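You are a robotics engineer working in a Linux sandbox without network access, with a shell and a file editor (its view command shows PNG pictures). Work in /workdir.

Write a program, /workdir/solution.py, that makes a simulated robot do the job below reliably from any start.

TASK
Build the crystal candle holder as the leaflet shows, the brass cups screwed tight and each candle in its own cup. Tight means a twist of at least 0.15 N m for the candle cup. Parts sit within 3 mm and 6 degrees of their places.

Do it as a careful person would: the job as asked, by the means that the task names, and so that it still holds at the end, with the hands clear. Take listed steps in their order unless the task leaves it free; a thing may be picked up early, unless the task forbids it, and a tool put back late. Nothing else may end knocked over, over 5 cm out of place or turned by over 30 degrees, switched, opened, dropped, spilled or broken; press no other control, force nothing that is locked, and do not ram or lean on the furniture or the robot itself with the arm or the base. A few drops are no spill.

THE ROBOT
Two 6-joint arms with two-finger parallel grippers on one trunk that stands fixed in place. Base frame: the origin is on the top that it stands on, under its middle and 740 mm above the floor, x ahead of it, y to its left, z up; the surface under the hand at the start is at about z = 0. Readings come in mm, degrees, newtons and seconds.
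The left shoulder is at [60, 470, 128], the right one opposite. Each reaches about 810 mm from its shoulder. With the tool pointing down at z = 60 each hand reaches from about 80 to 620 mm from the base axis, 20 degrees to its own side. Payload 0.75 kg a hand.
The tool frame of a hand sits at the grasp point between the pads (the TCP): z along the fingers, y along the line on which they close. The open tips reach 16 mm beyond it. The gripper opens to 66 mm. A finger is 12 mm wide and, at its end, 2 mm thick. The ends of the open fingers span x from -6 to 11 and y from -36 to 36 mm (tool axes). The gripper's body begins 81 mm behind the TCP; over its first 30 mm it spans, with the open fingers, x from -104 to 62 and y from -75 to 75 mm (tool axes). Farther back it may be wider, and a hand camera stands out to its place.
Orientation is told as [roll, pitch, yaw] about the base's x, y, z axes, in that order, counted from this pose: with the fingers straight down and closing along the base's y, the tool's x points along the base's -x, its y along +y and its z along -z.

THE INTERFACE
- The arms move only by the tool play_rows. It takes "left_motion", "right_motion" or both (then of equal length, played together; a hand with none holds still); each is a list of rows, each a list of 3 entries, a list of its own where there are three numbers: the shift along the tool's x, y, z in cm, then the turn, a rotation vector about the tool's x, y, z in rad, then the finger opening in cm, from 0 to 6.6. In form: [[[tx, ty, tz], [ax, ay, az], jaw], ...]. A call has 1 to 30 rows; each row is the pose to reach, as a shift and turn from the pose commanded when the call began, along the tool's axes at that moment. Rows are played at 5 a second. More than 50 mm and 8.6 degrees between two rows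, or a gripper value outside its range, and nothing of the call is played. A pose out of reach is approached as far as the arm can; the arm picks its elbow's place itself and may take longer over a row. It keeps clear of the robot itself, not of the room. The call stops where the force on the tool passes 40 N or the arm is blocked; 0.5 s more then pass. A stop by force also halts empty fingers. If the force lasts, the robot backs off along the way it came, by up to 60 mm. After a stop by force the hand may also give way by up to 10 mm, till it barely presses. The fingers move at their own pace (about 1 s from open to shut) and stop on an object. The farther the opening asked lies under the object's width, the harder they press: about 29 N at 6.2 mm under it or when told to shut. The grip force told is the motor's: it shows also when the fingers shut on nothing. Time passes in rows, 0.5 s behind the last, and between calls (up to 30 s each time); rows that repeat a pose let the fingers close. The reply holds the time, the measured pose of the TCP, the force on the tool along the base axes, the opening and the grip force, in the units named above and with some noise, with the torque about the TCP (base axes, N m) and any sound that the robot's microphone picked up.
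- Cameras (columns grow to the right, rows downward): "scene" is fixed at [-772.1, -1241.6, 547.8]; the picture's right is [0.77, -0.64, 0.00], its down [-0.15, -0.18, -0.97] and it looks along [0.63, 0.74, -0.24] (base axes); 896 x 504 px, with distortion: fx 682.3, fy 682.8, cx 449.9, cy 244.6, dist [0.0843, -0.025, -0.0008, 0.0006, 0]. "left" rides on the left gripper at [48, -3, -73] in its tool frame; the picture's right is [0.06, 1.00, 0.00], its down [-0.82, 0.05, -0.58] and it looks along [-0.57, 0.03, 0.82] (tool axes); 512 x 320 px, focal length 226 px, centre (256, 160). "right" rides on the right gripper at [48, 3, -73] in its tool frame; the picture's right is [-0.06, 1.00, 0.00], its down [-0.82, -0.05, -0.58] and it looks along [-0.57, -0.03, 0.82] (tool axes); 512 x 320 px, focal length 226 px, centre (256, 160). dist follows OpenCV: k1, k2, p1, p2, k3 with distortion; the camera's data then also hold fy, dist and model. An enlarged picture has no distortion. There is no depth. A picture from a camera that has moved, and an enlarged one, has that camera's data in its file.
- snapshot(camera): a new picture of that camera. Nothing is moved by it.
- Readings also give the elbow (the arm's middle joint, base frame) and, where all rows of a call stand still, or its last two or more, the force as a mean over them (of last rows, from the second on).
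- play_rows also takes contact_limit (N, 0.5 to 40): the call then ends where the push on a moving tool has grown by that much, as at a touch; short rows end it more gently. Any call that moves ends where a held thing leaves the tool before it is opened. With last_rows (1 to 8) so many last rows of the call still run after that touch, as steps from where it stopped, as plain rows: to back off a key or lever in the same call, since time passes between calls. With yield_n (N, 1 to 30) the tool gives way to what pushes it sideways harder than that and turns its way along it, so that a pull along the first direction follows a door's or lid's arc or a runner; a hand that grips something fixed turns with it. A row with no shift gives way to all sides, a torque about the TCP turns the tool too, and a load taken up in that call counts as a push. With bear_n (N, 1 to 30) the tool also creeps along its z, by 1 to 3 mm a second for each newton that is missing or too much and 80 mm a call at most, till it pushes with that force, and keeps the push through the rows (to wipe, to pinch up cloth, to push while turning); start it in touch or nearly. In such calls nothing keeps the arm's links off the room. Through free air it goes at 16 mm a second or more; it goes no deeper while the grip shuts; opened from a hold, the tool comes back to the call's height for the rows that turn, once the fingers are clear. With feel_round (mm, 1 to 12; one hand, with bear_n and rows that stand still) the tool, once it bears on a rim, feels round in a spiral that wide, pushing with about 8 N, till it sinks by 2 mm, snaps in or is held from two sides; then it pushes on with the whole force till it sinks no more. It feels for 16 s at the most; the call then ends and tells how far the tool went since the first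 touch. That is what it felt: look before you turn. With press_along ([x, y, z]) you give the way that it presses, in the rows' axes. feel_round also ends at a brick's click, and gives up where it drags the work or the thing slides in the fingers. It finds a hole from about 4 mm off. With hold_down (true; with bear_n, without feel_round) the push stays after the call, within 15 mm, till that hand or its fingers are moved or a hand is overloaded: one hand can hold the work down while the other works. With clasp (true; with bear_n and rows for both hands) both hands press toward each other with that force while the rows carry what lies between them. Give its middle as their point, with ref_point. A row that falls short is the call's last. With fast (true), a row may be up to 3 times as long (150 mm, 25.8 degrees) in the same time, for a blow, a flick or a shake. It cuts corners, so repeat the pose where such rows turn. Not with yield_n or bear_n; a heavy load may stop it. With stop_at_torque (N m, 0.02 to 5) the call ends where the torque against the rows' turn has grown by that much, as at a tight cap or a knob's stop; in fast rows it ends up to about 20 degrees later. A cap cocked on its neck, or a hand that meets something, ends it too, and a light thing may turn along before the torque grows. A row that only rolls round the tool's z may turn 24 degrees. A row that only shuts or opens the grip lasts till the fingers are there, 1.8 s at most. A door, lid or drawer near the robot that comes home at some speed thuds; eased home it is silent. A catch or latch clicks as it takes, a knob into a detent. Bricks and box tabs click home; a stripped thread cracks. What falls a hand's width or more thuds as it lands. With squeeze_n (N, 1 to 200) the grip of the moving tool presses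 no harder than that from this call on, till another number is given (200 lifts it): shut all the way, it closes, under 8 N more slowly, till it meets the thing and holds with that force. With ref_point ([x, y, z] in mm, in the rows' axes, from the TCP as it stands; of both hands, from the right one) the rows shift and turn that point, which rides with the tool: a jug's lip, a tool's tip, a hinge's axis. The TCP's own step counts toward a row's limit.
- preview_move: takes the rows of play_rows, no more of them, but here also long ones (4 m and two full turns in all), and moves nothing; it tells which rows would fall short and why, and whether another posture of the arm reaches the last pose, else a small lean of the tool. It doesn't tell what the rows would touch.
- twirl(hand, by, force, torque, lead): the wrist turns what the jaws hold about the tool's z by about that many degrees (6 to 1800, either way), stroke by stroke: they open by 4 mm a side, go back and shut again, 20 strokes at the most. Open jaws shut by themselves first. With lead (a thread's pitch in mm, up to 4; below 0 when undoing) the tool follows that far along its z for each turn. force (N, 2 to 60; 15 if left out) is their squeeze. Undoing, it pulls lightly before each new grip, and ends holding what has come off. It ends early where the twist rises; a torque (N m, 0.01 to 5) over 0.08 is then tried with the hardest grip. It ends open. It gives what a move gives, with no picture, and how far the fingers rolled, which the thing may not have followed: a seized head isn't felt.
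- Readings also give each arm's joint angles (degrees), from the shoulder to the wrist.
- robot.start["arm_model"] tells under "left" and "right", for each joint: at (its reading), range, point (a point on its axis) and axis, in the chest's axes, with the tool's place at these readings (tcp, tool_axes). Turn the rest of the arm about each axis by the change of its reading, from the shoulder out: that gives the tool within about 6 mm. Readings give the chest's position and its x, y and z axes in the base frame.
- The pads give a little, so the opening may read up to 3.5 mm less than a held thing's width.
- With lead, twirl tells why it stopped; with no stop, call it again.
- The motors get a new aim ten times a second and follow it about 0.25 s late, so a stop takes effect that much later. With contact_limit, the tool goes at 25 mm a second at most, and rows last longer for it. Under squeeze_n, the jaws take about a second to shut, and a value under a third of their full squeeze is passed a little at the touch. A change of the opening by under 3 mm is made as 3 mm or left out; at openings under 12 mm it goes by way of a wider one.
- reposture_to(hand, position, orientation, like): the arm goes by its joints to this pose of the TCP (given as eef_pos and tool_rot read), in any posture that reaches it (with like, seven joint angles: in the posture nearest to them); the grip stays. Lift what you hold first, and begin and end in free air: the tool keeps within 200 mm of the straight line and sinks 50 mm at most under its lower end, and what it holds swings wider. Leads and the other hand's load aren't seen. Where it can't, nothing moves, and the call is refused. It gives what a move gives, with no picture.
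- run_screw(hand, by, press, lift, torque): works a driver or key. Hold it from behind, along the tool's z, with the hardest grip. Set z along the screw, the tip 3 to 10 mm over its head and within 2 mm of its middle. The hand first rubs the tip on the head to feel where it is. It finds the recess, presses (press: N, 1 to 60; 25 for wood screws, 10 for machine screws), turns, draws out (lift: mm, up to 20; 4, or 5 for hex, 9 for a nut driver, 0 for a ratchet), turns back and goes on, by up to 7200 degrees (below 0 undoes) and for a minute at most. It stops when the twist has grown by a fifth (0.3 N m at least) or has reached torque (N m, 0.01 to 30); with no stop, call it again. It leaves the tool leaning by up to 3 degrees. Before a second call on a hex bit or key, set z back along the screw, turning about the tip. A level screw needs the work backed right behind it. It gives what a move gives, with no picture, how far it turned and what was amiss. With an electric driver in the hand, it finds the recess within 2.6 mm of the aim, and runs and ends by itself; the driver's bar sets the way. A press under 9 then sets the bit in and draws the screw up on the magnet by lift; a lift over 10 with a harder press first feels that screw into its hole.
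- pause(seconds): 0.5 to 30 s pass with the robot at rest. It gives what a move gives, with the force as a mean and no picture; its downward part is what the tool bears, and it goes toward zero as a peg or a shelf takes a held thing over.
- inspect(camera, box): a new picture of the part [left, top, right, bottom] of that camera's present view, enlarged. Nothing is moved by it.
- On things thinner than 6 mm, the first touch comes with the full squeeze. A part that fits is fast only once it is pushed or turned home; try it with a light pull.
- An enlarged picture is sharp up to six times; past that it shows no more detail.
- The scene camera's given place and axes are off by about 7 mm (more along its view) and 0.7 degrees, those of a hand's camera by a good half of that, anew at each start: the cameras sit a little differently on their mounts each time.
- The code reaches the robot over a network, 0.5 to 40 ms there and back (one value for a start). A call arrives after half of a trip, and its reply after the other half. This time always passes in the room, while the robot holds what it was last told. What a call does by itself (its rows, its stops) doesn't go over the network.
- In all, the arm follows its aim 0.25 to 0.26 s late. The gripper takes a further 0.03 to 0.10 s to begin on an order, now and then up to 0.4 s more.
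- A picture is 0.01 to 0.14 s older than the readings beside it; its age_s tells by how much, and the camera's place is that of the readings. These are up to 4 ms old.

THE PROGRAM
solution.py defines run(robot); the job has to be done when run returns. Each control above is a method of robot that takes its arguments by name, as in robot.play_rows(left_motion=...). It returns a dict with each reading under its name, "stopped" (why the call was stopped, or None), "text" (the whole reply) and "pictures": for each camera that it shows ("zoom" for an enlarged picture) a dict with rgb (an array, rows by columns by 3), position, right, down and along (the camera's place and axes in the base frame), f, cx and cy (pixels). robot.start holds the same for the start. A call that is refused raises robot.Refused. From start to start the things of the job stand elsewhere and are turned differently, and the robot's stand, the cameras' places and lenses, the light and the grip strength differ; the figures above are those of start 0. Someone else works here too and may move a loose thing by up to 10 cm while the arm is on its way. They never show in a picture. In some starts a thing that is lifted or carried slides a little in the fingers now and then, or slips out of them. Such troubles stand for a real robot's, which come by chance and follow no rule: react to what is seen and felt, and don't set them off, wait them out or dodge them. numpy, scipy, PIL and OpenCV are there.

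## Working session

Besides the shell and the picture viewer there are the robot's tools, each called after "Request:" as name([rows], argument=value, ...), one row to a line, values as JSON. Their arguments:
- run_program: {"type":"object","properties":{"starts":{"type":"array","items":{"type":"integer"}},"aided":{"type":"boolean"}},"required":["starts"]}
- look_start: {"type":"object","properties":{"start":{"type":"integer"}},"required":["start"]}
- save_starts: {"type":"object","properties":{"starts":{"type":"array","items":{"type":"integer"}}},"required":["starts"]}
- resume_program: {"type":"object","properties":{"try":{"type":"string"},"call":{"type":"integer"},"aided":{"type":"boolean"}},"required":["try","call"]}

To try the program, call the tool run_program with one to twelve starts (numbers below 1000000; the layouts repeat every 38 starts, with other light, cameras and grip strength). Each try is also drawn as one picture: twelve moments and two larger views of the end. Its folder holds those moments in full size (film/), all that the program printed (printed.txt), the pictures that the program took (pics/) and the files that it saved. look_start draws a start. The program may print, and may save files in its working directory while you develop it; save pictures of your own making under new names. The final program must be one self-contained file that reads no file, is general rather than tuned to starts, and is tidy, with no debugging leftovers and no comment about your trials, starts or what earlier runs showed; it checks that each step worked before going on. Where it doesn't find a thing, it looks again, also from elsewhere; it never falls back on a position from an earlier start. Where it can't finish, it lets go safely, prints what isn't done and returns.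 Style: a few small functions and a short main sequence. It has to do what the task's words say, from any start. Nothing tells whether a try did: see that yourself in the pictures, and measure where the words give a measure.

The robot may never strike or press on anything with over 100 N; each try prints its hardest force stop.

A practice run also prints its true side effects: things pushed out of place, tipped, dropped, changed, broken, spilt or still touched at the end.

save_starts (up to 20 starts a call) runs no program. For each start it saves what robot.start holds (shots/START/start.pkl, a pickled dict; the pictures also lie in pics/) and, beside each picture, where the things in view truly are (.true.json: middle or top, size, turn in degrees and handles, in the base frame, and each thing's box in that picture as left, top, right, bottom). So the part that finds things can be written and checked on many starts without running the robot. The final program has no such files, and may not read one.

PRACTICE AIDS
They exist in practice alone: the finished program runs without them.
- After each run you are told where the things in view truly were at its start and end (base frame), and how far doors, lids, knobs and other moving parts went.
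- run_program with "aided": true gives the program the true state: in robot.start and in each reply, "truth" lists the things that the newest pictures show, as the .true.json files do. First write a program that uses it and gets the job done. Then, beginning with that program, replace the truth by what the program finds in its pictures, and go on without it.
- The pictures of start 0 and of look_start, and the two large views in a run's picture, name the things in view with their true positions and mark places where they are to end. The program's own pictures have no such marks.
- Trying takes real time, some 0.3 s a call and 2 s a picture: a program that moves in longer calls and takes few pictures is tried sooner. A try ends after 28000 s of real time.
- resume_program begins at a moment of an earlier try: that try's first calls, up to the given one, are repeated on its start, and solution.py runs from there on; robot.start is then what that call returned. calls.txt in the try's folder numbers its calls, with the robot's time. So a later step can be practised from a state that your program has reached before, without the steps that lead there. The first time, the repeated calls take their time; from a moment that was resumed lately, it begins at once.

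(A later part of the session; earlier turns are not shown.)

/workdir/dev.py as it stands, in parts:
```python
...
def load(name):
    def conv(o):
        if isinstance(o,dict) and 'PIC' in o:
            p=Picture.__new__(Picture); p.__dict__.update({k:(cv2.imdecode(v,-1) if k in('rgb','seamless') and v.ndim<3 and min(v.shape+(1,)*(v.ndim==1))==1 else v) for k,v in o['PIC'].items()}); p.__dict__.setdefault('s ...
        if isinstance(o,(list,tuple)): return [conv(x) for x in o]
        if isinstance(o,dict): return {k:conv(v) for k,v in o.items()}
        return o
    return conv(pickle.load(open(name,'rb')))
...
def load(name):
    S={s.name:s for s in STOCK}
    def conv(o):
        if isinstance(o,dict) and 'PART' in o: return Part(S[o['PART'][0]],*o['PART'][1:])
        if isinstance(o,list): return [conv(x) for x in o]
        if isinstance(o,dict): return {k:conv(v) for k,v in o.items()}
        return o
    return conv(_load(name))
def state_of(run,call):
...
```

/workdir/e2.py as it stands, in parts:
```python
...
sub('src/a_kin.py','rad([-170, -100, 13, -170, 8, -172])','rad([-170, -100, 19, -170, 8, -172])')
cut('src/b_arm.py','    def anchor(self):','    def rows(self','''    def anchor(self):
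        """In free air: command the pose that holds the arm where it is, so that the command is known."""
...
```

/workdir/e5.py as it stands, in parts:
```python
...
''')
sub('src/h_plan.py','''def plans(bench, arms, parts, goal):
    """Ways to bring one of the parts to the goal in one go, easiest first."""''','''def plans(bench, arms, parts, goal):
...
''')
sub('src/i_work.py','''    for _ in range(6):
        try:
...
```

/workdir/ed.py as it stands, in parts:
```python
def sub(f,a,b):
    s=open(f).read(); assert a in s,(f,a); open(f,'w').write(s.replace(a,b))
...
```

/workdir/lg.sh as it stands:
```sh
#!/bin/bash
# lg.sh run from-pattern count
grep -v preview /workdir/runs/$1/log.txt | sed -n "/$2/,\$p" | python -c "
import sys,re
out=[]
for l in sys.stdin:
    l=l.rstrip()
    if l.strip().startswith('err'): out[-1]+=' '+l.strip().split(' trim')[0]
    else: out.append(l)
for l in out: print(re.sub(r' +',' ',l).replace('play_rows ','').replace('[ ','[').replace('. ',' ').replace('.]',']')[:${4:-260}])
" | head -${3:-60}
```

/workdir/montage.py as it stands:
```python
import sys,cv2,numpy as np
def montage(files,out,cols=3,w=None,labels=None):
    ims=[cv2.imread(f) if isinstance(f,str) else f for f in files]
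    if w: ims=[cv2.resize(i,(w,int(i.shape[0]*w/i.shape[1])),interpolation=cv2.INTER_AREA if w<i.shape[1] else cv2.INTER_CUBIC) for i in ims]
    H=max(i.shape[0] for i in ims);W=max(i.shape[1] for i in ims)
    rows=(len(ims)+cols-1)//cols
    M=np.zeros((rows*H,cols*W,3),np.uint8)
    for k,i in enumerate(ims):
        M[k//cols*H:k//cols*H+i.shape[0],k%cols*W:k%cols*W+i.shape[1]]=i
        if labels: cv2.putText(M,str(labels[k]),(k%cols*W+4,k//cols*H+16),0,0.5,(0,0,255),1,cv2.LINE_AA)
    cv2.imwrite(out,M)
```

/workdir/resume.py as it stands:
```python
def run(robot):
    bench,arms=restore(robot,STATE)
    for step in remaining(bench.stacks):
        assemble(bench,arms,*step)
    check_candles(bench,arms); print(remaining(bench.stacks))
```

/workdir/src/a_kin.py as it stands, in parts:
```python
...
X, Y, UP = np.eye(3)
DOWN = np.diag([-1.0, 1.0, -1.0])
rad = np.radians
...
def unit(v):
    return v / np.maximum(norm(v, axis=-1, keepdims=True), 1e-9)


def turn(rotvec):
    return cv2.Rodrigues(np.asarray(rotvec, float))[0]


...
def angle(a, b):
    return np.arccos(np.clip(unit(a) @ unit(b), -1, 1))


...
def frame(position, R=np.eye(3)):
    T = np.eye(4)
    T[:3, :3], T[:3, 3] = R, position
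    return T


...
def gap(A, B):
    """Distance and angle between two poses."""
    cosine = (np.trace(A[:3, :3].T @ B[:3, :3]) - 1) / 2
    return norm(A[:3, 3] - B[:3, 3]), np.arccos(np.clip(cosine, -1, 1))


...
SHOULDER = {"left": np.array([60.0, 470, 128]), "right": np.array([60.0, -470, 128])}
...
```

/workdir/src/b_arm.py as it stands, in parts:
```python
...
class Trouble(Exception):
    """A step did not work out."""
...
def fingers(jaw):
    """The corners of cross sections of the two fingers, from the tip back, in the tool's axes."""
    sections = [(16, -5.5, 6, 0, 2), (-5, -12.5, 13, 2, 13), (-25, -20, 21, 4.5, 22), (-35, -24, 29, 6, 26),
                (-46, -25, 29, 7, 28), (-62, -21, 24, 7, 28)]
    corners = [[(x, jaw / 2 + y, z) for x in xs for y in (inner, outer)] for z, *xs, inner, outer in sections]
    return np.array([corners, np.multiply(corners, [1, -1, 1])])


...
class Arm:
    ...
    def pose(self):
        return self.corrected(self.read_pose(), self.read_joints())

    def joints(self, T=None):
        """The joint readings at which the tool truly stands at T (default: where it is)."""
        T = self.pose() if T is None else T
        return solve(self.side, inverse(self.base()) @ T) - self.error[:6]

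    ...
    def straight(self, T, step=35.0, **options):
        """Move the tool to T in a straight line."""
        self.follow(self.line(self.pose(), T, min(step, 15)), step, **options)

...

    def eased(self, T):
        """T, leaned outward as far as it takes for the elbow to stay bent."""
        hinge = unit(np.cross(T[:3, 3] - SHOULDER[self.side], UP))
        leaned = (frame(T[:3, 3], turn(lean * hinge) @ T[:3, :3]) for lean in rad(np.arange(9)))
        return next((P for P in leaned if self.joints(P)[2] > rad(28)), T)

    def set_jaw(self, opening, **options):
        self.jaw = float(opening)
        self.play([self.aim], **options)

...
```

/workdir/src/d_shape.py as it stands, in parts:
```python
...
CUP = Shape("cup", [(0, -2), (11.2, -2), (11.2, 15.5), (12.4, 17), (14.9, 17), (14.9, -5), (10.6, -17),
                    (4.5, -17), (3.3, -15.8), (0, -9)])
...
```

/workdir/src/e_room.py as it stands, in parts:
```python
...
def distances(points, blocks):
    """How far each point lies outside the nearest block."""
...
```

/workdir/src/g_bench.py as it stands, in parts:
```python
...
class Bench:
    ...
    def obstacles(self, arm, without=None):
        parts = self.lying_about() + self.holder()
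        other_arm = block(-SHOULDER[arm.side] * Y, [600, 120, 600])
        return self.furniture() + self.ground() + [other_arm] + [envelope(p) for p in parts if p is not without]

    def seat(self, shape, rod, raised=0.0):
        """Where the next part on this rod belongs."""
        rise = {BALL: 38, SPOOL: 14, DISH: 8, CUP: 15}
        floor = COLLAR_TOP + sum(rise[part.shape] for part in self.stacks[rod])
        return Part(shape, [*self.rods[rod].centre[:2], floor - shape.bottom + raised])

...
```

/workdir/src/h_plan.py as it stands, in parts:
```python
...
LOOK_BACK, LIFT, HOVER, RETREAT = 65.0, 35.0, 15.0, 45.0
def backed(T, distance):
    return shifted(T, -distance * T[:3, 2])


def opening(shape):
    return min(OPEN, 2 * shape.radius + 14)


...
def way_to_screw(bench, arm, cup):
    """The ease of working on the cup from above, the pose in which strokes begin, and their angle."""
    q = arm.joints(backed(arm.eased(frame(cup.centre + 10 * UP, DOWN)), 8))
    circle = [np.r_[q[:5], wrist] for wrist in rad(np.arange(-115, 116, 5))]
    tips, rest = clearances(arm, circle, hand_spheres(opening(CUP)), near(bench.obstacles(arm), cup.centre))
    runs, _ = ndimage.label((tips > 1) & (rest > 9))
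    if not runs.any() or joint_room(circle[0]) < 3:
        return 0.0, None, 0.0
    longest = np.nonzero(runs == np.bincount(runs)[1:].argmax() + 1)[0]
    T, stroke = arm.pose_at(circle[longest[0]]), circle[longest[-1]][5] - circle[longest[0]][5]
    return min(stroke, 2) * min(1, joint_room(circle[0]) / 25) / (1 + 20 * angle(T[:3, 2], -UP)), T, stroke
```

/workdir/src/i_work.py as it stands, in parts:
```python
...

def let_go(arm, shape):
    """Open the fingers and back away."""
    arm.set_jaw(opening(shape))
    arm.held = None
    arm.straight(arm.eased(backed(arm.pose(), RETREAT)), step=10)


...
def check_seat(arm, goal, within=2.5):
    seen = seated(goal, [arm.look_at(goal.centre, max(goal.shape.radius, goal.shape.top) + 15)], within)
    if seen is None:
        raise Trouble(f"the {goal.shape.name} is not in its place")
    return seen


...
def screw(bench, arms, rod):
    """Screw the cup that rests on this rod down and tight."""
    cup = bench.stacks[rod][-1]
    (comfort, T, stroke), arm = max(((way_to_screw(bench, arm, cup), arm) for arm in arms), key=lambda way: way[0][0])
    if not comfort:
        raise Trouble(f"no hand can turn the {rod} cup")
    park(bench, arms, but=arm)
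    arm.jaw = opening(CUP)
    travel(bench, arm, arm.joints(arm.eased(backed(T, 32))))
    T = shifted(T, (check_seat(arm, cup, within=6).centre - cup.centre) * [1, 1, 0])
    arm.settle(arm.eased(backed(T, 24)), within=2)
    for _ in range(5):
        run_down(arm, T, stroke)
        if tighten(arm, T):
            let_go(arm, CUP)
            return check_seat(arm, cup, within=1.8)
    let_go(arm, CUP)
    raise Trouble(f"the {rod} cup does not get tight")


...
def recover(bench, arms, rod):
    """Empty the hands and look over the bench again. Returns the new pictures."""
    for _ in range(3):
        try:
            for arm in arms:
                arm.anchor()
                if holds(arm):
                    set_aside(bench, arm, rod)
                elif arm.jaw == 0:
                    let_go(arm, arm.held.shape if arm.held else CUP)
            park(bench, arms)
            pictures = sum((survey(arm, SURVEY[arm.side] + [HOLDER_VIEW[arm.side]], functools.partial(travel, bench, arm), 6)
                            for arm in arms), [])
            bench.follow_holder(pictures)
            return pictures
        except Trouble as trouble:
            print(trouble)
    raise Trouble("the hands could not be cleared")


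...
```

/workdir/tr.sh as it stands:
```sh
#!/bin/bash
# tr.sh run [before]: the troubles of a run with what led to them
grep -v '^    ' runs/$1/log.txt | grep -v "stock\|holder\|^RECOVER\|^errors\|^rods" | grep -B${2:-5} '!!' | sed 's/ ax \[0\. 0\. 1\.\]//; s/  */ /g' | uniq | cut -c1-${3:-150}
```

```bash
cd /workdir; for r in runs/03[135]_*; do grep -v '^    ' $r/log.txt | grep -A3 '^  screw' | grep 'seat cup' | sed 's/.* s //; s/off//; s/  */ /g' | awk '{printf "%s | ", $0} END {print ""}' | sed 's/\[ /[/g; s/ \]/]/g'; done | grep -v '^$' | cut -c1-200; ./lg.sh 035_start157 "STEP cup short" 200 170 2>/dev/null | grep -B8 -A2 'tighten True' | head -14
```

```text
0.48 [0.21 0.21 3.19] | 0.50 [0.15 0.26 0.5] | 0.43 [-0.33 0.39 3.36] | 0.47 [-0.49 0.9 0.56] | 0.43 [-0.41 0.76 3.] | 0.42 [-0.66 1.44 0.63] | 
0.47 [0.41 0.49 3.54] | 0.49 [-0.14 0.41 0.83] | 0.49 [-0.49 0.16 2.73] | 0.48 [-0.65 -0.16 0.58] | 0.48 [0.21 -0.25 2.89] | 0.47 [0.35 -0.74 0.58] | 
0.49 [-0.42 0.15 3.36] | 0.48 [-0.21 0.48 0.5] | 0.52 [-0.33 0.22 3.3] | 0.46 [-0.04 0.31 0.41] | 0.43 [-0.22 0.09 3.76] | 0.45 [0.15 0.76 0.31] | 
0.51 [-0.07 -0.13 3.64] | 0.52 [0.05 -0.27 1.54] | 0.47 [0.82 -0.13 2.48] | 0.52 [0.73 0.17 -0.22] | 0.46 [0.34 -0.4 2.81] | 0.46 [-0.17 -0.15 0.19] | 
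0.46 [0.06 0.28 3.32] | 0.48 [-0.25 0.04 0.38] | 0.47 [0.73 0.41 2.12] | 0.50 [0.26 0.25 0.54] | 0.47 [0.09 0.12 2.75] | 0.47 [-0.32 0.22 0.03] | 
0.49 [-0.19 0.38 3.35] | 0.47 [-0. 0.24 0.55] | 0.50 [0.06 -0.06 2.91] | 0.51 [-0.91 -0.04 0.56] | 0.45 [-0.38 0.06 3.07] | 0.47 [-0.88 0.25 0.22] | 
0.48 [0.15 -0.18 3.55] | 0.48 [0.62 -0.61 1.04] | 0.51 [-0.01 0.42 2.54] | 0.52 [-0.44 0.29 -0.6] | 0.44 [-0.26 0.01 2.71] | 
0.49 [-0.32 -0.31 3.77] | 0.49 [-0.06 -0.48 0.59] | 0.48 [0.05 0.95 3.15] | 0.50 [-0.24 1.38 -0.06] | 0.44 [1.07 0.12 2.97] | 0.45 [0.44 0.88 -0.57] | 
0.51 [-0.56 0.55 2.92] | 0.52 [-0.38 0.79 0.37] | 0.47 [0.18 0.74 3.19] | 0.46 [0.33 0.62 0.36] | 0.45 [-0.11 0.75 3.1] | 0.44 [-0.07 1.14 0.29] | 
0.48 [0.2 0.25 3.17] | 0.49 [0.85 1.25 0.56] | 0.48 [0.04 1.21 2.49] | 0.50 [0.26 0.89 -0.11] | 0.49 [0.77 -0.09 2.95] | 0.24 [-2.03 -1.6 2.32] | 
0.49 [0.71 -0.23 3.16] | 0.47 [0.88 -0.01 2.] | 0.48 [0.72 -0.21 0.21] | 0.48 [0.49 -0.52 1.87] | 0.49 [0.88 0.37 0.17] | 0.49 [0.75 0.01 0.75] | 0.47 [-0.4 0.14 2.69] | 0.46 [0.03 -0.07 0.89] | 0.46 
0.45 [-0.32 0.54 3.21] | 0.47 [-0.01 -0.07 0.88] | 0.51 [-0.09 0.84 2.83] | 0.49 [0.73 0.29 -0.08] | 0.47 [0.46 -0.01 3.04] | 0.24 [-4.02 0.9 -1.3] | 0.44 [-0.11 0.33 -0.16] | 0.45 [0.11 -0.3 0.86] | 
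0.48 [0.03 0.41 2.88] | 0.45 [0.36 0.76 0.89] | 0.49 [0.6 0.63 3.06] | 0.47 [0.9 -0.03 1.01] | 0.49 [0.82 -0.02 3.12] | 
0.48 [-0.18 0.05 2.78] | 0.50 [0.44 1.11 -0.03] | 0.49 [-0.03 0.34 3.42] | 0.53 [0.14 -0.27 0.36] | 0.49 [0.37 -0.5 3.3] | 0.48 [0.45 -0.57 0.13] | 
 #667 t796 r r1 p[395.7 -28.2 123 ] q[50 45 39 8 95 -40] F[-2.6 -2.4 -2 ] M[0.05 0 0.02] w43.7
 #668 t798 r r7 p[394.5 -27 128.2] q[50 46 37 8 96 -95] F[-5.9 -6 -1.4] M[0.06 -0.02 -0.06] w43.7 err [-1.2 1.2 4.7]
 #669 t799 r r2 p[396.5 -28.8 125.2] q[49 46 37 8 96 -95] F[-4.5 -4.3 -0.3] M[0.04 0 -0.07] w43.7 err [0.8 -0.6 1.7]
 #670 t799 r r1 p[396.9 -28.7 123.2] q[49 46 38 8 96 -95] F[1.1 0.9 1 ] M[0 0.03 0.01] w43.7 err [1.2 -0.5 -0.3]
 #671 t800 r r1 p[395.1 -28.5 123.7] q[50 46 37 8 97 -95] F[-4.1 -5.2 -0.8] M[0.04 0.03 0.06] w43.7 err [-0.6 -0.3 0.2]
 #672 t801 r {'squeeze_n': 200} r1 p[395.8 -27.4 123.7] q[50 46 37 8 96 -95] F[-0.1 -0.4 0.4] M[0.01 0.11 0.24] w28.5
 #673 t802 r r1 p[395.9 -27.4 123.7] q[50 46 37 8 96 -93] F[4.2 3.4 6.4] M[-0.09 0.18 0.38] w28.5
 #674 t803 r r1 p[395.3 -28.4 123.5] q[50 46 37 8 97 -92] F[-4.7 -4.9 -1.2] M[0.06 -0.03 0.07] w43.4
 tighten True
 #675 t804 r r1 p[395.3 -28.4 123.5] q[50 46 37 8 97 -92] F[-4.4 -5.1 -1.5] M[0.05 -0.02 0.04] w43.4
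 #676 t805 r r6 p[395.7 -27.9 168.9] q[50 45 30 8 102 -92] F[-1.5 -2.1 -2.3] M[0 -0.05 0.06] w43.4 err [0.5 0.2 0.4]
--
 #883 t934 r r1 p[397.6 -29.7 122.4] q[49 46 38 8 96 -93] F[-2.3 -3.2 -1.9] M[0.04 0.01 -0.01] w43.7
 #884 t935 r r1 p[396.5 -28.5 127.7] q[49 46 37 8 97 -95] F[-4.4 -6.6 -1.6] M[0.03 -0.02 -0.06] w43.7 err [0.2 -0.7 4.2]
```

```bash
cd /workdir; cp -r src src_bak035; cat ed.py; cat mk.py; cat one.py; python - <<'E'
from ed import *
sub('src/b_arm.py','''    def eased(self, T):
        """T, leaned outward as far as it takes for the elbow to stay bent."""
        hinge = unit(np.cross(T[:3, 3] - SHOULDER[self.side], UP))
        leaned = (frame(T[:3, 3], turn(lean * hinge) @ T[:3, :3]) for lean in rad(np.arange(9)))
        return next((P for P in leaned if self.joints(P)[2] > rad(28)), T)
''','''    def eased(self, T, bend=28):
        """T, leaned outward as far as it takes for the elbow to stay bent by so many degrees."""
        hinge = unit(np.cross(T[:3, 3] - SHOULDER[self.side], UP))
        for lean in rad(np.arange(16)):
            leaned = frame(T[:3, 3], turn(lean * hinge) @ T[:3, :3])
            if self.joints(leaned)[2] > rad(bend):
                break
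        return leaned
''')
sub('src/h_plan.py','''    q = arm.joints(backed(arm.eased(frame(cup.centre + 10 * UP, DOWN)), 8))
''','''    q = arm.joints(arm.eased(frame(cup.centre + 16 * UP, DOWN), bend=32))
''')
sub('src/i_work.py','''def let_go(arm, shape):
    """Open the fingers and back away."""
    arm.set_jaw(opening(shape))
    arm.held = None
    arm.straight(arm.eased(backed(arm.pose(), RETREAT)), step=10)
''','''def back_away(arm):
    """Draw the open hand back along its fingers."""
    clear = arm.eased(backed(arm.pose(), RETREAT))
    arm.straight(clear, step=10)
    if gap(arm.pose(), clear)[0] > 20:
        raise Trouble(f"the {arm.side} hand has not come clear")


def let_go(arm, shape):
    arm.set_jaw(opening(shape))
    arm.held = None
    back_away(arm)
''')
sub('src/i_work.py','''            return check_seat(arm, cup, within=1.8)''','''            return check_seat(arm, cup)''')
sub('src/i_work.py','''                    let_go(arm, arm.held.shape if arm.held else CUP)
''','''                    let_go(arm, arm.held.shape if arm.held else CUP)
                elif distances(arm.pose()[:3, 3], bench.obstacles(arm)) < 15:
                    back_away(arm)
''')
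E
sed -n 70,90p dev.py; ls runs/035_start153/states
```

```text
def sub(f,a,b):
    s=open(f).read(); assert a in s,(f,a); open(f,'w').write(s.replace(a,b))
def cut(f,a,b,new):
    s=open(f).read(); i=s.index(a); j=s.index(b,i) if b else len(s); open(f,'w').write(s[:i]+new+s[j:])
"""mk.py [try call [extra.py]]: builds solution.py; with a try and call, one that resumes there"""
import sys,glob,pickle
s=''.join(open(f).read() for f in sorted(glob.glob('/workdir/src/*.py')))+open('/workdir/lab.py').read()
if len(sys.argv)>2:
    D=pickle.load(open(f'/workdir/runs/{sys.argv[1]}/states/{sys.argv[2]}.pkl','rb')); D['call']=int(sys.argv[2])
    s+=f'\nSTATE={pickle.dumps(D)!r}\n'
    s+=open(sys.argv[3]).read() if len(sys.argv)>3 else open('/workdir/resume.py').read()
open('/workdir/solution.py','w').write(s)
def run(robot):
    bench,arms=restore(robot,STATE)
    for step in remaining(bench.stacks)[:1]:
        assemble(bench,arms,*step)
def state_of(run,call):
    S={s.name:s for s in STOCK}
    def conv(o):
        if isinstance(o,dict) and 'PART' in o:
            n,c,ax,sc=o['PART']; return Part(S[n] if n in S else min(RODS.values(),key=lambda r:abs(COLLAR_TOP-r.bottom-c[2])),c,ax,sc)
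        if isinstance(o,list): return [conv(x) for x in o]
        if isinstance(o,dict): return {k:conv(v) for k,v in o.items()}
        return o
    D=conv(pickle.load(open(f'/workdir/runs/{run}/states/{call}.pkl','rb')) if call else _load(run))
    B=Bench.__new__(Bench); B.__dict__.update(D['bench'])
    if not call: return B,D['pics']
    arms=[fake(s) for s in SHOULDER]
    for a,d in zip(arms,D['arms']): a.__dict__.update(d)
    return B,arms
156.pkl
180.pkl
205.pkl
244.pkl
268.pkl
300.pkl
326.pkl
356.pkl
394.pkl
428.pkl
456.pkl
486.pkl
520.pkl
611.pkl
691.pkl
```

```bash
cd /workdir; cat > t.py <<'E'
from dev import *
for run in sorted(glob.glob('runs/03[15]_*')):
    run=run[5:]
    for f in sorted(glob.glob(f'runs/{run}/states/*.pkl'),key=lambda f:int(f.split('/')[-1][:-4])):
        if pickle.load(open(f,'rb'))['step'][0]!='cup': continue
        rod=pickle.load(open(f,'rb'))['step'][1]
        B,arms=state_of(run,int(f.split('/')[-1][:-4])); cup=B.seat(CUP,rod); B.stacks[rod].append(cup)
        (c,T,st),arm=max(((way_to_screw(B,a,cup),a) for a in arms),key=lambda w:w[0][0])
        L=lambda T:round(np.degrees(angle(T[:3,2],-UP)))
        r=arm.eased(backed(T,RETREAT+5))
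        print(run[9:] if rod=='short' else '',rod,arm.side[0],'%.2f'%c,'lean',L(T),'q3 %.0f'%np.degrees(arm.joints(T)[2]),'stroke %.0f'%np.degrees(st),'retreat',L(r),'%.0f'%np.degrees(arm.joints(r)[2]),end='\n' if rod=='tall' else ' | ')
E
python t.py
```

```text
Traceback (most recent call last):
  File "/workdir/t.py", line 8, in <module>
    (c,T,st),arm=max(((way_to_screw(B,a,cup),a) for a in arms),key=lambda w:w[0][0])
                 ~~~^^^^^^^^^^^^^^^^^^^^^^^^^^^^^^^^^^^^^^^^^^^^^^^^^^^^^^^^^^^^^^^^
  File "/workdir/t.py", line 8, in <genexpr>
    (c,T,st),arm=max(((way_to_screw(B,a,cup),a) for a in arms),key=lambda w:w[0][0])
                       ~~~~~~~~~~~~^^^^^^^^^
  File "/workdir/src/h_plan.py", line 130, in way_to_screw
    tips, rest = clearances(arm, circle, hand_spheres(opening(CUP)), near(bench.obstacles(arm), cup.centre))
                                                                          ~~~~~~~~~~~~~~~^^^^^
  File "/workdir/src/g_bench.py", line 81, in obstacles
    return self.furniture() + self.ground() + [other_arm] + [envelope(p) for p in parts if p is not without]
           ~~~~~~~~~~~~~~^^
  File "/workdir/src/g_bench.py", line 66, in furniture
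    block(apply(self.leaflet, [80, 0, 128]), [10, 216, 155], R=self.leaflet[:3, :3] @ turn(rad(30) * Y)),
                ^^^^^^^^^^^^
AttributeError: 'Bench' object has no attribute 'leaflet'
```

```bash
cd /workdir; sed -i "s|^    if not call: return B,D\['pics'\]|    if not hasattr(B,'leaflet'): B.leaflet=frame(B.rods['tall'].centre*[1,1,0]+[122,8,0])\n&|" dev.py; python t.py
```

```text
117 short r 2.00 lean 0 q3 85 stroke 115 retreat 0 78 |  medium l 2.00 lean 0 q3 92 stroke 230 retreat 0 83 |  tall l 1.99 lean 0 q3 54 stroke 230 retreat 0 35
14 short r 1.51 lean 0 q3 39 stroke 110 retreat 3 31 |  medium l 2.00 lean 0 q3 78 stroke 230 retreat 0 68 |  tall l 1.11 lean 0 q3 33 stroke 230 retreat 8 30
24 short r 1.92 lean 0 q3 53 stroke 110 retreat 0 42 |  medium l 2.00 lean 0 q3 85 stroke 230 retreat 0 76 |  tall l 1.72 lean 0 q3 48 stroke 230 retreat 2 31
69 short r 1.92 lean 0 q3 66 stroke 110 retreat 0 57 |  medium l 2.00 lean 0 q3 96 stroke 230 retreat 0 87 |  tall l 2.00 lean 0 q3 63 stroke 230 retreat 0 48
8 short r 1.92 lean 0 q3 72 stroke 110 retreat 0 64 |  medium l 2.00 lean 0 q3 76 stroke 230 retreat 0 67 |  tall l 0.49 lean 4 q3 34 stroke 230 retreat 10 28
80 short r 1.40 lean 0 q3 37 stroke 110 retreat 3 29 |  medium l 2.00 lean 0 q3 76 stroke 230 retreat 0 66 |  tall l 0.72 lean 2 q3 34 stroke 230 retreat 9 30
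152 short r 1.92 lean 0 q3 70 stroke 110 retreat 0 61 |  medium l 2.00 lean 0 q3 75 stroke 230 retreat 0 65 |  tall l 0.43 lean 5 q3 34 stroke 230 retreat 11 29
153 short r 1.92 lean 0 q3 70 stroke 110 retreat 0 62 |  medium l 2.00 lean 0 q3 78 stroke 230 retreat 0 69 |  tall l 0.65 lean 2 q3 33 stroke 230 retreat 9 29
157 short r 1.47 lean 0 q3 38 stroke 110 retreat 3 30 |  medium l 2.00 lean 0 q3 77 stroke 230 retreat 0 68 |  tall l 0.94 lean 1 q3 35 stroke 230 retreat 8 30
158 short r 1.30 lean 0 q3 35 stroke 115 retreat 4 30 |  medium l 2.00 lean 0 q3 76 stroke 230 retreat 0 66 |  tall l 0.77 lean 1 q3 32 stroke 230 retreat 9 30
159 short r 1.92 lean 0 q3 69 stroke 110 retreat 0 61 |  medium l 2.00 lean 0 q3 76 stroke 230 retreat 0 66 |  tall l 0.45 lean 5 q3 35 stroke 230 retreat 11 30
164 short r 1.92 lean 0 q3 86 stroke 110 retreat 0 79 |  medium l 2.00 lean 0 q3 91 stroke 230 retreat 0 82 |  tall l 1.79 lean 0 q3 51 stroke 230 retreat 0 30
```

```bash
cd /workdir; python mk.py; python -c "import solution"
```

```text
(no output)
```

Request:
run_program(starts=[199,205,206,207,208,210])

```text
start 199: the program ran to its end; ended at 1672 s after 1706 calls; force stops 0; side effects: none; picture: runs/036_start199/film.png
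truly, at the start (base frame, mm): crystal ball middle [100.0, 326.0, 19.0], turned 154.0 degrees; spool spacer middle [284.0, 240.0, 16.0], turned -50.0 degrees; crystal ball middle [103.0, 110.0, 19.0], turned -119.0 degrees; drip dish middle [115.0, -239.0, 7.0], turned -103.0 degrees; green candle middle [220.0, -57.0, 59.0], turned -90.0 degrees; crystal ball middle [266.0, 411.0, 19.0], turned 69.0 degrees; spool spacer middle [480.0, 409.0, 7.0], turned -178.0 degrees; crystal ball middle [416.0, 212.0, 28.0], turned 6.0 degrees; spool spacer middle [195.0, 138.0, 16.0], turned -2.0 degrees; crystal ball middle [420.0, 276.0, 28.0], turned 89.0 degrees; drip dish middle [403.0, -286.0, 16.0], turned 57.0 degrees; cream candle middle [220.0, -102.0, 59.0], turned -90.0 degrees; crystal ball middle [553.0, 336.0, 19.0], turned 0.0 degrees; drip dish middle [525.0, -275.0, 7.0], turned 93.0 degrees; pink candle middle [220.0, -12.0, 59.0], turned -90.0 degrees; candle cup middle [260.0, -286.0, 26.0], turned -134.0 degrees
truly, at the end (base frame, mm): crystal ball middle [354.0, 22.0, 166.0], turned 62.0 degrees; crystal ball middle [354.0, 22.0, 62.0], turned -119.0 degrees; drip dish middle [354.0, 122.0, 140.0], turned -29.0 degrees; green candle middle [354.0, 122.0, 201.0], turned 15.0 degrees; crystal ball middle [354.0, 122.0, 114.0], turned 55.0 degrees; spool spacer middle [354.0, 22.0, 88.0], turned 138.0 degrees; crystal ball middle [353.0, -78.0, 62.0], turned 110.0 degrees; crystal ball middle [354.0, 22.0, 114.0], turned 74.0 degrees; drip dish middle [353.0, 22.0, 192.0], turned 56.0 degrees; cream candle middle [353.0, 22.0, 253.0], turned -14.0 degrees; crystal ball middle [353.0, 122.0, 62.0], turned 60.0 degrees; drip dish middle [354.0,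 -77.0, 88.0], turned -12.0 degrees; pink candle middle [353.0, -77.0, 149.0], turned 166.0 degrees; candle cup middle [353.0, 22.0, 210.0], turned -64.0 degrees; candle cup middle [353.0, -78.0, 106.0], turned 77.0 degrees; candle cup middle [354.0, 122.0, 158.0], turned -152.0 degrees
a ball is not where it was seen
the cup is not in its place
the left arm was stopped: stopped in row 12 (left hand): the held thing left the tool; the commanded pose is now the measured one

start 205: the program ran to its end; ended at 1497 s after 1444 calls; force stops 0; side effects: none; picture: runs/036_start205/film.png
truly, at the start (base frame, mm): crystal ball middle [544.0, 356.0, 19.0], turned -28.0 degrees; crystal ball middle [196.0, 253.0, 28.0], turned 91.0 degrees; drip dish middle [230.0, -180.0, 16.0], turned -90.0 degrees; green candle middle [220.0, -57.0, 59.0], turned -90.0 degrees; crystal ball middle [347.0, 297.0, 28.0], turned -110.0 degrees; spool spacer middle [104.0, 271.0, 7.0], turned -96.0 degrees; crystal ball middle [232.0, 73.0, 28.0], turned 1.0 degrees; spool spacer middle [163.0, 150.0, 11.0], turned 95.0 degrees; crystal ball middle [358.0, 415.0, 19.0], turned 103.0 degrees; drip dish middle [299.0, -230.0, 16.0], turned -5.0 degrees; cream candle middle [220.0, -102.0, 59.0], turned -90.0 degrees; crystal ball middle [262.0, 410.0, 19.0], turned 103.0 degrees; drip dish middle [399.0, -255.0, 16.0], turned -61.0 degrees; pink candle middle [220.0, -12.0, 59.0], turned -90.0 degrees; candle cup middle [230.0, -255.0, 26.0], turned -90.0 degrees; candle cup middle [65.0, -61.0, 17.0], turned 76.0 degrees
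truly, at the end (base frame, mm): crystal ball middle [350.0, 25.0, 114.0], turned 31.0 degrees; spool spacer middle [350.0, 25.0, 140.0], turned 150.0 degrees; crystal ball middle [351.0, 25.0, 166.0], turned 151.0 degrees; drip dish middle [351.0, -74.0, 88.0], turned -30.0 degrees; green candle middle [350.0, 125.0, 201.0], turned 15.0 degrees; crystal ball middle [351.0, 24.0, 62.0], turned 175.0 degrees; spool spacer middle [350.0, 125.0, 88.0], turned 70.0 degrees; crystal ball middle [350.0, -75.0, 62.0], turned 121.0 degrees; spool spacer middle [350.0, 25.0, 88.0], turned -98.0 degrees; crystal ball middle [351.0, 125.0, 62.0], turned -152.0 degrees; drip dish middle [351.0, 25.0, 192.0], turned -48.0 degrees; cream candle middle [350.0, 25.0, 253.0], turned 15.0 degrees; crystal ball middle [350.0, 125.0, 114.0], turned 88.0 degrees; drip dish middle [350.0, 125.0, 140.0], turned -166.0 degrees; pink candle middle [350.0, -75.0, 149.0], turned 165.0 degrees; candle cup middle [351.0, 25.0, 210.0], turned -18.0 degrees
no ball could be taken
the left arm was stopped: stopped in row 5 (left hand): the held thing left the tool; the commanded pose is now the measured one

start 206: the program ran to its end; ended at 1528 s after 1481 calls; force stops 0; side effects: none; picture: runs/036_start206/film.png
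truly, at the start (base frame, mm): crystal ball middle [220.0, 423.0, 19.0], turned -33.0 degrees; spool spacer middle [368.0, 228.0, 16.0], turned 162.0 degrees; crystal ball middle [211.0, 189.0, 28.0], turned -57.0 degrees; drip dish middle [271.0, -263.0, 16.0], turned -35.0 degrees; green candle middle [220.0, -57.0, 59.0], turned -90.0 degrees; crystal ball middle [151.0, 333.0, 19.0], turned -58.0 degrees; spool spacer middle [297.0, -162.0, 16.0], turned 57.0 degrees; crystal ball middle [101.0, 218.0, 19.0], turned 75.0 degrees; spool spacer middle [297.0, 299.0, 16.0], turned 165.0 degrees; crystal ball middle [343.0, 394.0, 19.0], turned 113.0 degrees; drip dish middle [486.0, -312.0, 7.0], turned -60.0 degrees; cream candle middle [220.0, -102.0, 59.0], turned -90.0 degrees; crystal ball middle [244.0, 310.0, 28.0], turned -88.0 degrees; drip dish middle [400.0, -180.0, 16.0], turned -90.0 degrees; pink candle middle [220.0, -12.0, 59.0], turned -90.0 degrees; candle cup middle [370.0, -257.0, 26.0], turned 89.0 degrees
truly, at the end (base frame, mm): crystal ball middle [352.0, 124.0, 114.0], turned 94.0 degrees; spool spacer middle [352.0, 24.0, 140.0], turned 119.0 degrees; crystal ball middle [352.0, 24.0, 62.0], turned 77.0 degrees; drip dish middle [353.0, 124.0, 140.0], turned 161.0 degrees; green candle middle [352.0, 125.0, 201.0], turned 15.0 degrees; crystal ball middle [352.0, 25.0, 166.0], turned 122.0 degrees; crystal ball middle [352.0, 124.0, 62.0], turned 29.0 degrees; spool spacer middle [352.0, 125.0, 88.0], turned -166.0 degrees; crystal ball middle [352.0, 24.0, 114.0], turned -148.0 degrees; drip dish middle [351.0, -75.0, 88.0], turned 135.0 degrees; cream candle middle [351.0, 25.0, 253.0], turned 15.0 degrees; crystal ball middle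 [351.0, -76.0, 62.0], turned -127.0 degrees; drip dish middle [352.0, 24.0, 192.0], turned -91.0 degrees; pink candle middle [351.0, -75.0, 149.0], turned 165.0 degrees; candle cup middle [352.0, 24.0, 210.0], turned 145.0 degrees; candle cup middle [351.0, -76.0, 106.0], turned 78.0 degrees
the left arm was stopped: stopped in row 5 (left hand): the held thing left the tool; the commanded pose is now the measured one
the left arm was stopped: stopped in row 4 (left hand): the held thing left the tool; the commanded pose is now the measured one

start 207: the program ran to its end; ended at 1490 s after 2166 calls; force stops 0; side effects: none; picture: runs/036_start207/film.png
truly, at the start (base frame, mm): crystal ball middle [326.0, 294.0, 28.0], turned -67.0 degrees; spool spacer middle [52.0, 129.0, 7.0], turned 138.0 degrees; drip dish middle [19.0, -96.0, 7.0], turned -52.0 degrees; green candle middle [220.0, -57.0, 59.0], turned -90.0 degrees; crystal ball middle [402.0, 231.0, 28.0], turned 168.0 degrees; spool spacer middle [146.0, -142.0, 7.0], turned -54.0 degrees; crystal ball middle [296.0, 406.0, 19.0], turned 162.0 degrees; spool spacer middle [367.0, 387.0, 7.0], turned -91.0 degrees; crystal ball middle [228.0, 211.0, 28.0], turned -3.0 degrees; drip dish middle [315.0, -180.0, 16.0], turned -90.0 degrees; cream candle middle [220.0, -102.0, 59.0], turned -90.0 degrees; crystal ball middle [118.0, 131.0, 19.0], turned -114.0 degrees; drip dish middle [399.0, -201.0, 16.0], turned -179.0 degrees; pink candle middle [220.0, -12.0, 59.0], turned -90.0 degrees; candle cup middle [118.0, -278.0, 17.0], turned -153.0 degrees; candle cup middle [284.0, -270.0, 26.0], turned -162.0 degrees
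truly, at the end (base frame, mm): crystal ball middle [350.0, 26.0, 62.0], turned 37.0 degrees; spool spacer middle [349.0, 26.0, 140.0], turned -28.0 degrees; crystal ball middle [349.0, 125.0, 114.0], turned -172.0 degrees; drip dish middle [19.0, -96.0, 7.0], turned -52.0 degrees; green candle middle [220.0, -57.0, 59.0], turned -90.0 degrees; crystal ball middle [350.0, 26.0, 114.0], turned -102.0 degrees; spool spacer middle [350.0, 26.0, 88.0], turned -25.0 degrees; crystal ball middle [296.0, 406.0, 19.0], turned 162.0 degrees; spool spacer middle [349.0, 126.0, 88.0], turned 119.0 degrees; crystal ball middle [349.0, 125.0, 62.0], turned 87.0 degrees; drip dish middle [315.0, -180.0, 16.0], turned -90.0 degrees; cream candle middle [220.0, -102.0, 59.0], turned -90.0 degrees; crystal ball middle [350.0, -74.0, 62.0], turned 142.0 degrees; drip dish middle [399.0, -201.0, 16.0], turned -179.0 degrees; pink candle middle [220.0, -12.0, 59.0], turned -90.0 degrees; candle cup middle [118.0, -278.0, 17.0], turned -153.0 degrees
a spool is not where it was seen
a ball is not where it was seen
a ball is not where it was seen
no ball is within reach
no ball is within reach
no ball is within reach
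no ball is within reach
no ball is within reach
no ball is within reach
the ball could not be put on the tall rod
Not done: ball on the tall rod, dish on the tall rod, dish on the medium rod, dish on the short rod, cup on the short rod, cup on the medium rod, cup on the tall rod, candle on the short rod, candle on the medium rod, candle on the tall rod

start 208: the program ran to its end; ended at 1715 s after 1750 calls; force stops 0; side effects: none; picture: runs/036_start208/film.png
truly, at the start (base frame, mm): crystal ball middle [348.0, 366.0, 28.0], turned 167.0 degrees; spool spacer middle [247.0, -116.0, 16.0], turned 170.0 degrees; crystal ball middle [115.0, 112.0, 19.0], turned 1.0 degrees; drip dish middle [396.0, -226.0, 16.0], turned 116.0 degrees; green candle middle [270.0, -7.0, 59.0], turned -90.0 degrees; crystal ball middle [429.0, 468.0, 19.0], turned -139.0 degrees; spool spacer middle [322.0, 433.0, 7.0], turned -126.0 degrees; crystal ball middle [419.0, 345.0, 28.0], turned 55.0 degrees; spool spacer middle [144.0, 298.0, 7.0], turned -16.0 degrees; crystal ball middle [287.0, 188.0, 28.0], turned -125.0 degrees; drip dish middle [401.0, -137.0, 16.0], turned -111.0 degrees; cream candle middle [270.0, -52.0, 59.0], turned -90.0 degrees; crystal ball middle [308.0, 494.0, 19.0], turned 105.0 degrees; drip dish middle [175.0, -234.0, 7.0], turned 174.0 degrees; pink candle middle [270.0, 38.0, 59.0], turned -90.0 degrees; candle cup middle [149.0, -85.0, 17.0], turned 39.0 degrees
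truly, at the end (base frame, mm): crystal ball middle [400.0, 76.0, 62.0], turned 106.0 degrees; spool spacer middle [400.0, 76.0, 140.0], turned 169.0 degrees; crystal ball middle [401.0, -24.0, 62.0], turned -104.0 degrees; crystal ball middle [401.0, 76.0, 114.0], turned 116.0 degrees; spool spacer middle [400.0, 76.0, 88.0], turned -6.0 degrees; crystal ball middle [401.0, 176.0, 62.0], turned 156.0 degrees; spool spacer middle [400.0, 175.0, 88.0], turned -98.0 degrees; crystal ball middle [401.0, 176.0, 114.0], turned -94.0 degrees; drip dish middle [401.0, -24.0, 88.0], turned -66.0 degrees; crystal ball middle [400.0, 76.0, 166.0], turned 77.0 degrees; pink candle middle [401.0, -24.0, 149.0], turned -81.0 degrees; candle cup middle [400.0, -24.0, 106.0], turned 129.0 degrees
a ball is not where it was seen
the left arm was stopped: stopped in row 6 (left hand): the held thing left the tool; the commanded pose is now the measured one
the cup does not go on

start 210: the program ran to its end; ended at 1225 s after 1085 calls; force stops 0; side effects: none; picture: runs/036_start210/film.png
truly, at the start (base frame, mm): crystal ball middle [466.0, 424.0, 19.0], turned -81.0 degrees; spool spacer middle [242.0, 147.0, 16.0], turned 178.0 degrees; crystal ball middle [252.0, 479.0, 19.0], turned 44.0 degrees; drip dish middle [214.0, -228.0, 16.0], turned -59.0 degrees; green candle middle [220.0, -7.0, 59.0], turned -90.0 degrees; crystal ball middle [74.0, 307.0, 19.0], turned -13.0 degrees; spool spacer middle [149.0, 304.0, 7.0], turned -165.0 degrees; crystal ball middle [238.0, 222.0, 28.0], turned -123.0 degrees; spool spacer middle [331.0, 439.0, 7.0], turned -76.0 degrees; crystal ball middle [395.0, 485.0, 19.0], turned -5.0 degrees; drip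 dish middle [315.0, -130.0, 16.0], turned -90.0 degrees; cream candle middle [220.0, -52.0, 59.0], turned -90.0 degrees; crystal ball middle [382.0, 337.0, 28.0], turned 96.0 degrees; drip dish middle [400.0, -130.0, 16.0], turned -90.0 degrees; pink candle middle [220.0, 38.0, 59.0], turned -90.0 degrees; candle cup middle [53.0, -91.0, 17.0], turned 83.0 degrees
truly, at the end (base frame, mm): crystal ball middle [352.0, 174.0, 62.0], turned -143.0 degrees; spool spacer middle [352.0, 74.0, 88.0], turned -167.0 degrees; crystal ball middle [352.0, 175.0, 114.0], turned -32.0 degrees; drip dish middle [352.0, 74.0, 192.0], turned 45.0 degrees; green candle middle [351.0, 175.0, 201.0], turned 15.0 degrees; crystal ball middle [351.0, 75.0, 166.0], turned -179.0 degrees; spool spacer middle [351.0, 75.0, 140.0], turned 0.0 degrees; crystal ball middle [351.0, -26.0, 62.0], turned -153.0 degrees; spool spacer middle [352.0, 174.0, 88.0], turned -107.0 degrees; crystal ball middle [352.0, 75.0, 114.0], turned -95.0 degrees; drip dish middle [352.0, 175.0, 140.0], turned -31.0 degrees; cream candle middle [351.0, 75.0, 253.0], turned -120.0 degrees; crystal ball middle [352.0, 74.0, 62.0], turned 36.0 degrees; drip dish middle [352.0, -25.0, 88.0], turned 150.0 degrees; pink candle middle [351.0, -26.0, 149.0], turned -60.0 degrees; candle cup middle [352.0, 175.0, 158.0], turned -147.0 degrees
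```

```bash
cd /workdir; ./tr.sh 036_start207 5 150; grep -v '^    ' runs/036_start207/log.txt | grep -A22 'STEP ball tall' | tail -24 | cut -c1-120; grep 'stock ball' runs/036_start207/log.txt | tail -12; ls runs/036_start207
```

```text
 in hand ball [-2.1 -0.1 4.2] ax [-0.31 0.02 -0.95] s 0.37 moved [-0.83 -0.11 -2.13] [ 1.11 3.41 -0.28] world ball [353.7 -73.3 139.7] ax [ 0.06 -0. 1
 seat ball [352.9 -74.6 62.1] ax [-0.01 0.02 1. ] s 0.38 off [0.53 0.54 0.63]
STEP spool tall call 261 real 273
 plan 0.64 right spool [ 148.5 -142.5 7.1] s 0.46 slant 35 -> [352.3 24.9 87.5]
 locate spool [ 146.2 -142.1 5.8] s 0.46 moved [-2.27 0.37 -1.24]
 !! locate: a spool is not where it was seen
 !! take: a spool is not where it was seen
--
 in hand ball [-0.4 0.3 5.4] ax [-0.58 -0.01 -0.81] s 0.31 moved [-0.49 0.27 -0.17] [-0.24 0.47 0.17] world ball [351.3 23.6 235.7] ax [ 0.01 -0.01 1.
 seat ball [351.7 25.5 114.5] ax [0. 0.07 1. ] s 0.45 off [-0.65 0.33 1. ]
STEP ball medium call 547 real 486
 plan 0.99 left ball [298.4 405.6 19.1] s 0.18 slant 15 -> [352. 125.2 113.5]
 locate ball [298.5 405.7 19.2] s 0.39 moved [0.1 0.08 0.11]
 !! locate: a ball is not where it was seen
 !! take: a ball is not where it was seen
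 seat ball [351.8 124.9 113.9] ax [ 0.02 -0.02 1. ] s 0.10 off [ 0.07 -0.39 0.35]
 plan 0.89 left ball [202.3 418.6 18.7] s 0.15 slant 15 -> [351.8 125.3 113.5]
 !! locate: a ball is not where it was seen
 !! take: a ball is not where it was seen
--
 locate spool [ 53.6 128.8 7.3] s 0.53 moved [-0.43 -0.53 0.2 ]
 locate spool [ 53.7 128.9 7. ] s 0.48 moved [ 0.07 0.08 -0.37]
 in hand spool [-2.3 0.1 13.4] ax [ 0.26 -0.01 -0.97] s 0.51 moved [-1.11 0.13 -0.48] [-0.26 -0.31 -0.07] world spool [349.3 24.5 229.7] ax [0. 0.01 1
 seat spool [350.9 25.1 140.6] ax [0.02 0.01 1. ] s 0.43 off [-1.18 -0.29 1.08]
STEP ball tall call 1006 real 759
 !! choose: no ball is within reach
 seat ball [353. 25.2 165.7] ax [ 0.05 -0.02 1. ] s 0.09 off [ 0.94 -0.21 0.15]
 !! choose: no ball is within reach
 seat ball [352.3 25.3 165.8] ax [ 0.04 -0.01 1. ] s 0.11 off [ 0.42 -0.12 0.27]
 !! choose: no ball is within reach
 seat ball [352.2 25.1 166. ] ax [ 0.03 -0.03 1. ] s 0.10 off [ 0.17 -0.32 0.48]
 !! choose: no ball is within reach
 seat ball [352.2 25.4 166.1] ax [ 0.03 -0.01 1. ] s 0.12 off [ 0.2 -0.04 0.63]
 !! choose: no ball is within reach
 seat ball [352.4 25.1 165.7] ax [ 0.03 -0.02 1. ] s 0.09 off [ 0.36 -0.3 0.17]
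 plan 0.50 right ball [ 363.6 -247.6 31.4] ax [-0.03 0.92 0.4 ] s 0.11 slant 55 -> [352. 25.4 165.5]
 !! locate: 
 !! take: 
 !! choose: no ball is within reach
 seat ball [353.1 25.8 166.2] ax [0.08 0.01 1. ] s 0.10 off [1.24 0.42 0.71]
 !! assemble: the ball could not be put on the tall rod
--
STEP ball tall call 1006 real 759
  !! choose: no ball is within reach
  !! choose: no ball is within reach
RECOVER
  holder [array([351.73, 125.4 , 149.85]), array([352.01,  25.4 , 201.85]), array([352.29, -74.6 ,  97.85])]
  seat ball [353.   25.2 165.7] ax [ 0.05 -0.02  1.  ] s 0.09 off [ 0.94 -0.21  0.15]
  stock dish [ 401.3 -201.    16.1] ax [0. 0. 1.] s 0.44
  stock dish [ 317.1 -180.    16.1] ax [0. 0. 1.] s 0.43
  stock dish [ 20.6 -96.4   6.7] ax [0. 0. 1.] s 0.38
  stock cup [ 422.3 -263.2   25.9] ax [0. 0. 1.] s 0.46
  stock cup [ 286.  -270.1   25.4] ax [0. 0. 1.] s 0.43
  stock cup [ 119.7 -278.7   16.6] ax [0. 0. 1.] s 0.39
  stock green candle [222.1 -57.   59.3] ax [0. 0. 1.] s 0.48
  stock cream candle [ 222.1 -102.    59.5] ax [0. 0. 1.] s 0.46
  stock pink candle [222.1 -12.   59.4] ax [0. 0. 1.] s 0.49
  !! choose: no ball is within reach
  !! choose: no ball is within reach
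RECOVER
  holder [array([351.54, 125.42, 149.85]), array([351.91,  25.42, 201.85]), array([352.29, -74.58,  97.85])]
  seat ball [352.3  25.3 165.8] ax [ 0.04 -0.01  1.  ] s 0.11 off [ 0.42 -0.12  0.27]
  stock dish [ 401.2 -201.    16. ] ax [0. 0. 1.] s 0.44
  stock dish [ 20.8 -96.4   6.9] ax [0. 0. 1.] s 0.42
  stock dish [ 316.9 -179.9   16.2] ax [0. 0. 1.] s 0.42
  stock ball [230.  210.9  28.1] ax [0. 0. 1.] s 0.38
  stock ball [404.2 230.9  28. ] ax [0. 0. 1.] s 0.36
  stock ball [328.  293.9  28.2] ax [0. 0. 1.] s 0.32
  stock ball [203.  419.1  18.6] ax [0. 0. 1.] s 0.19
  stock ball [298.2 405.4  18.7] ax [0. 0. 1.] s 0.18
  stock ball [120.3 131.4  18.9] ax [0. 0. 1.] s 0.18
  stock ball [404.2 230.9  28.3] ax [0. 0. 1.] s 0.34
  stock ball [298.4 405.6  19.1] ax [0. 0. 1.] s 0.18
  stock ball [203.3 419.1  18.8] ax [0. 0. 1.] s 0.18
  stock ball [202.3 418.6  18.7] ax [0. 0. 1.] s 0.15
  stock ball [234.1 488.8  18.8] ax [0. 0. 1.] s 0.17
  stock ball [ 363.6 -247.6   31.4] ax [-0.03  0.92  0.4 ] s 0.11
calls.txt
film
film.png
log.txt
looks
pics
printed.txt
solution.py
states
stock460.pkl
stock747.pkl
stock944.pkl
survey.pkl
```

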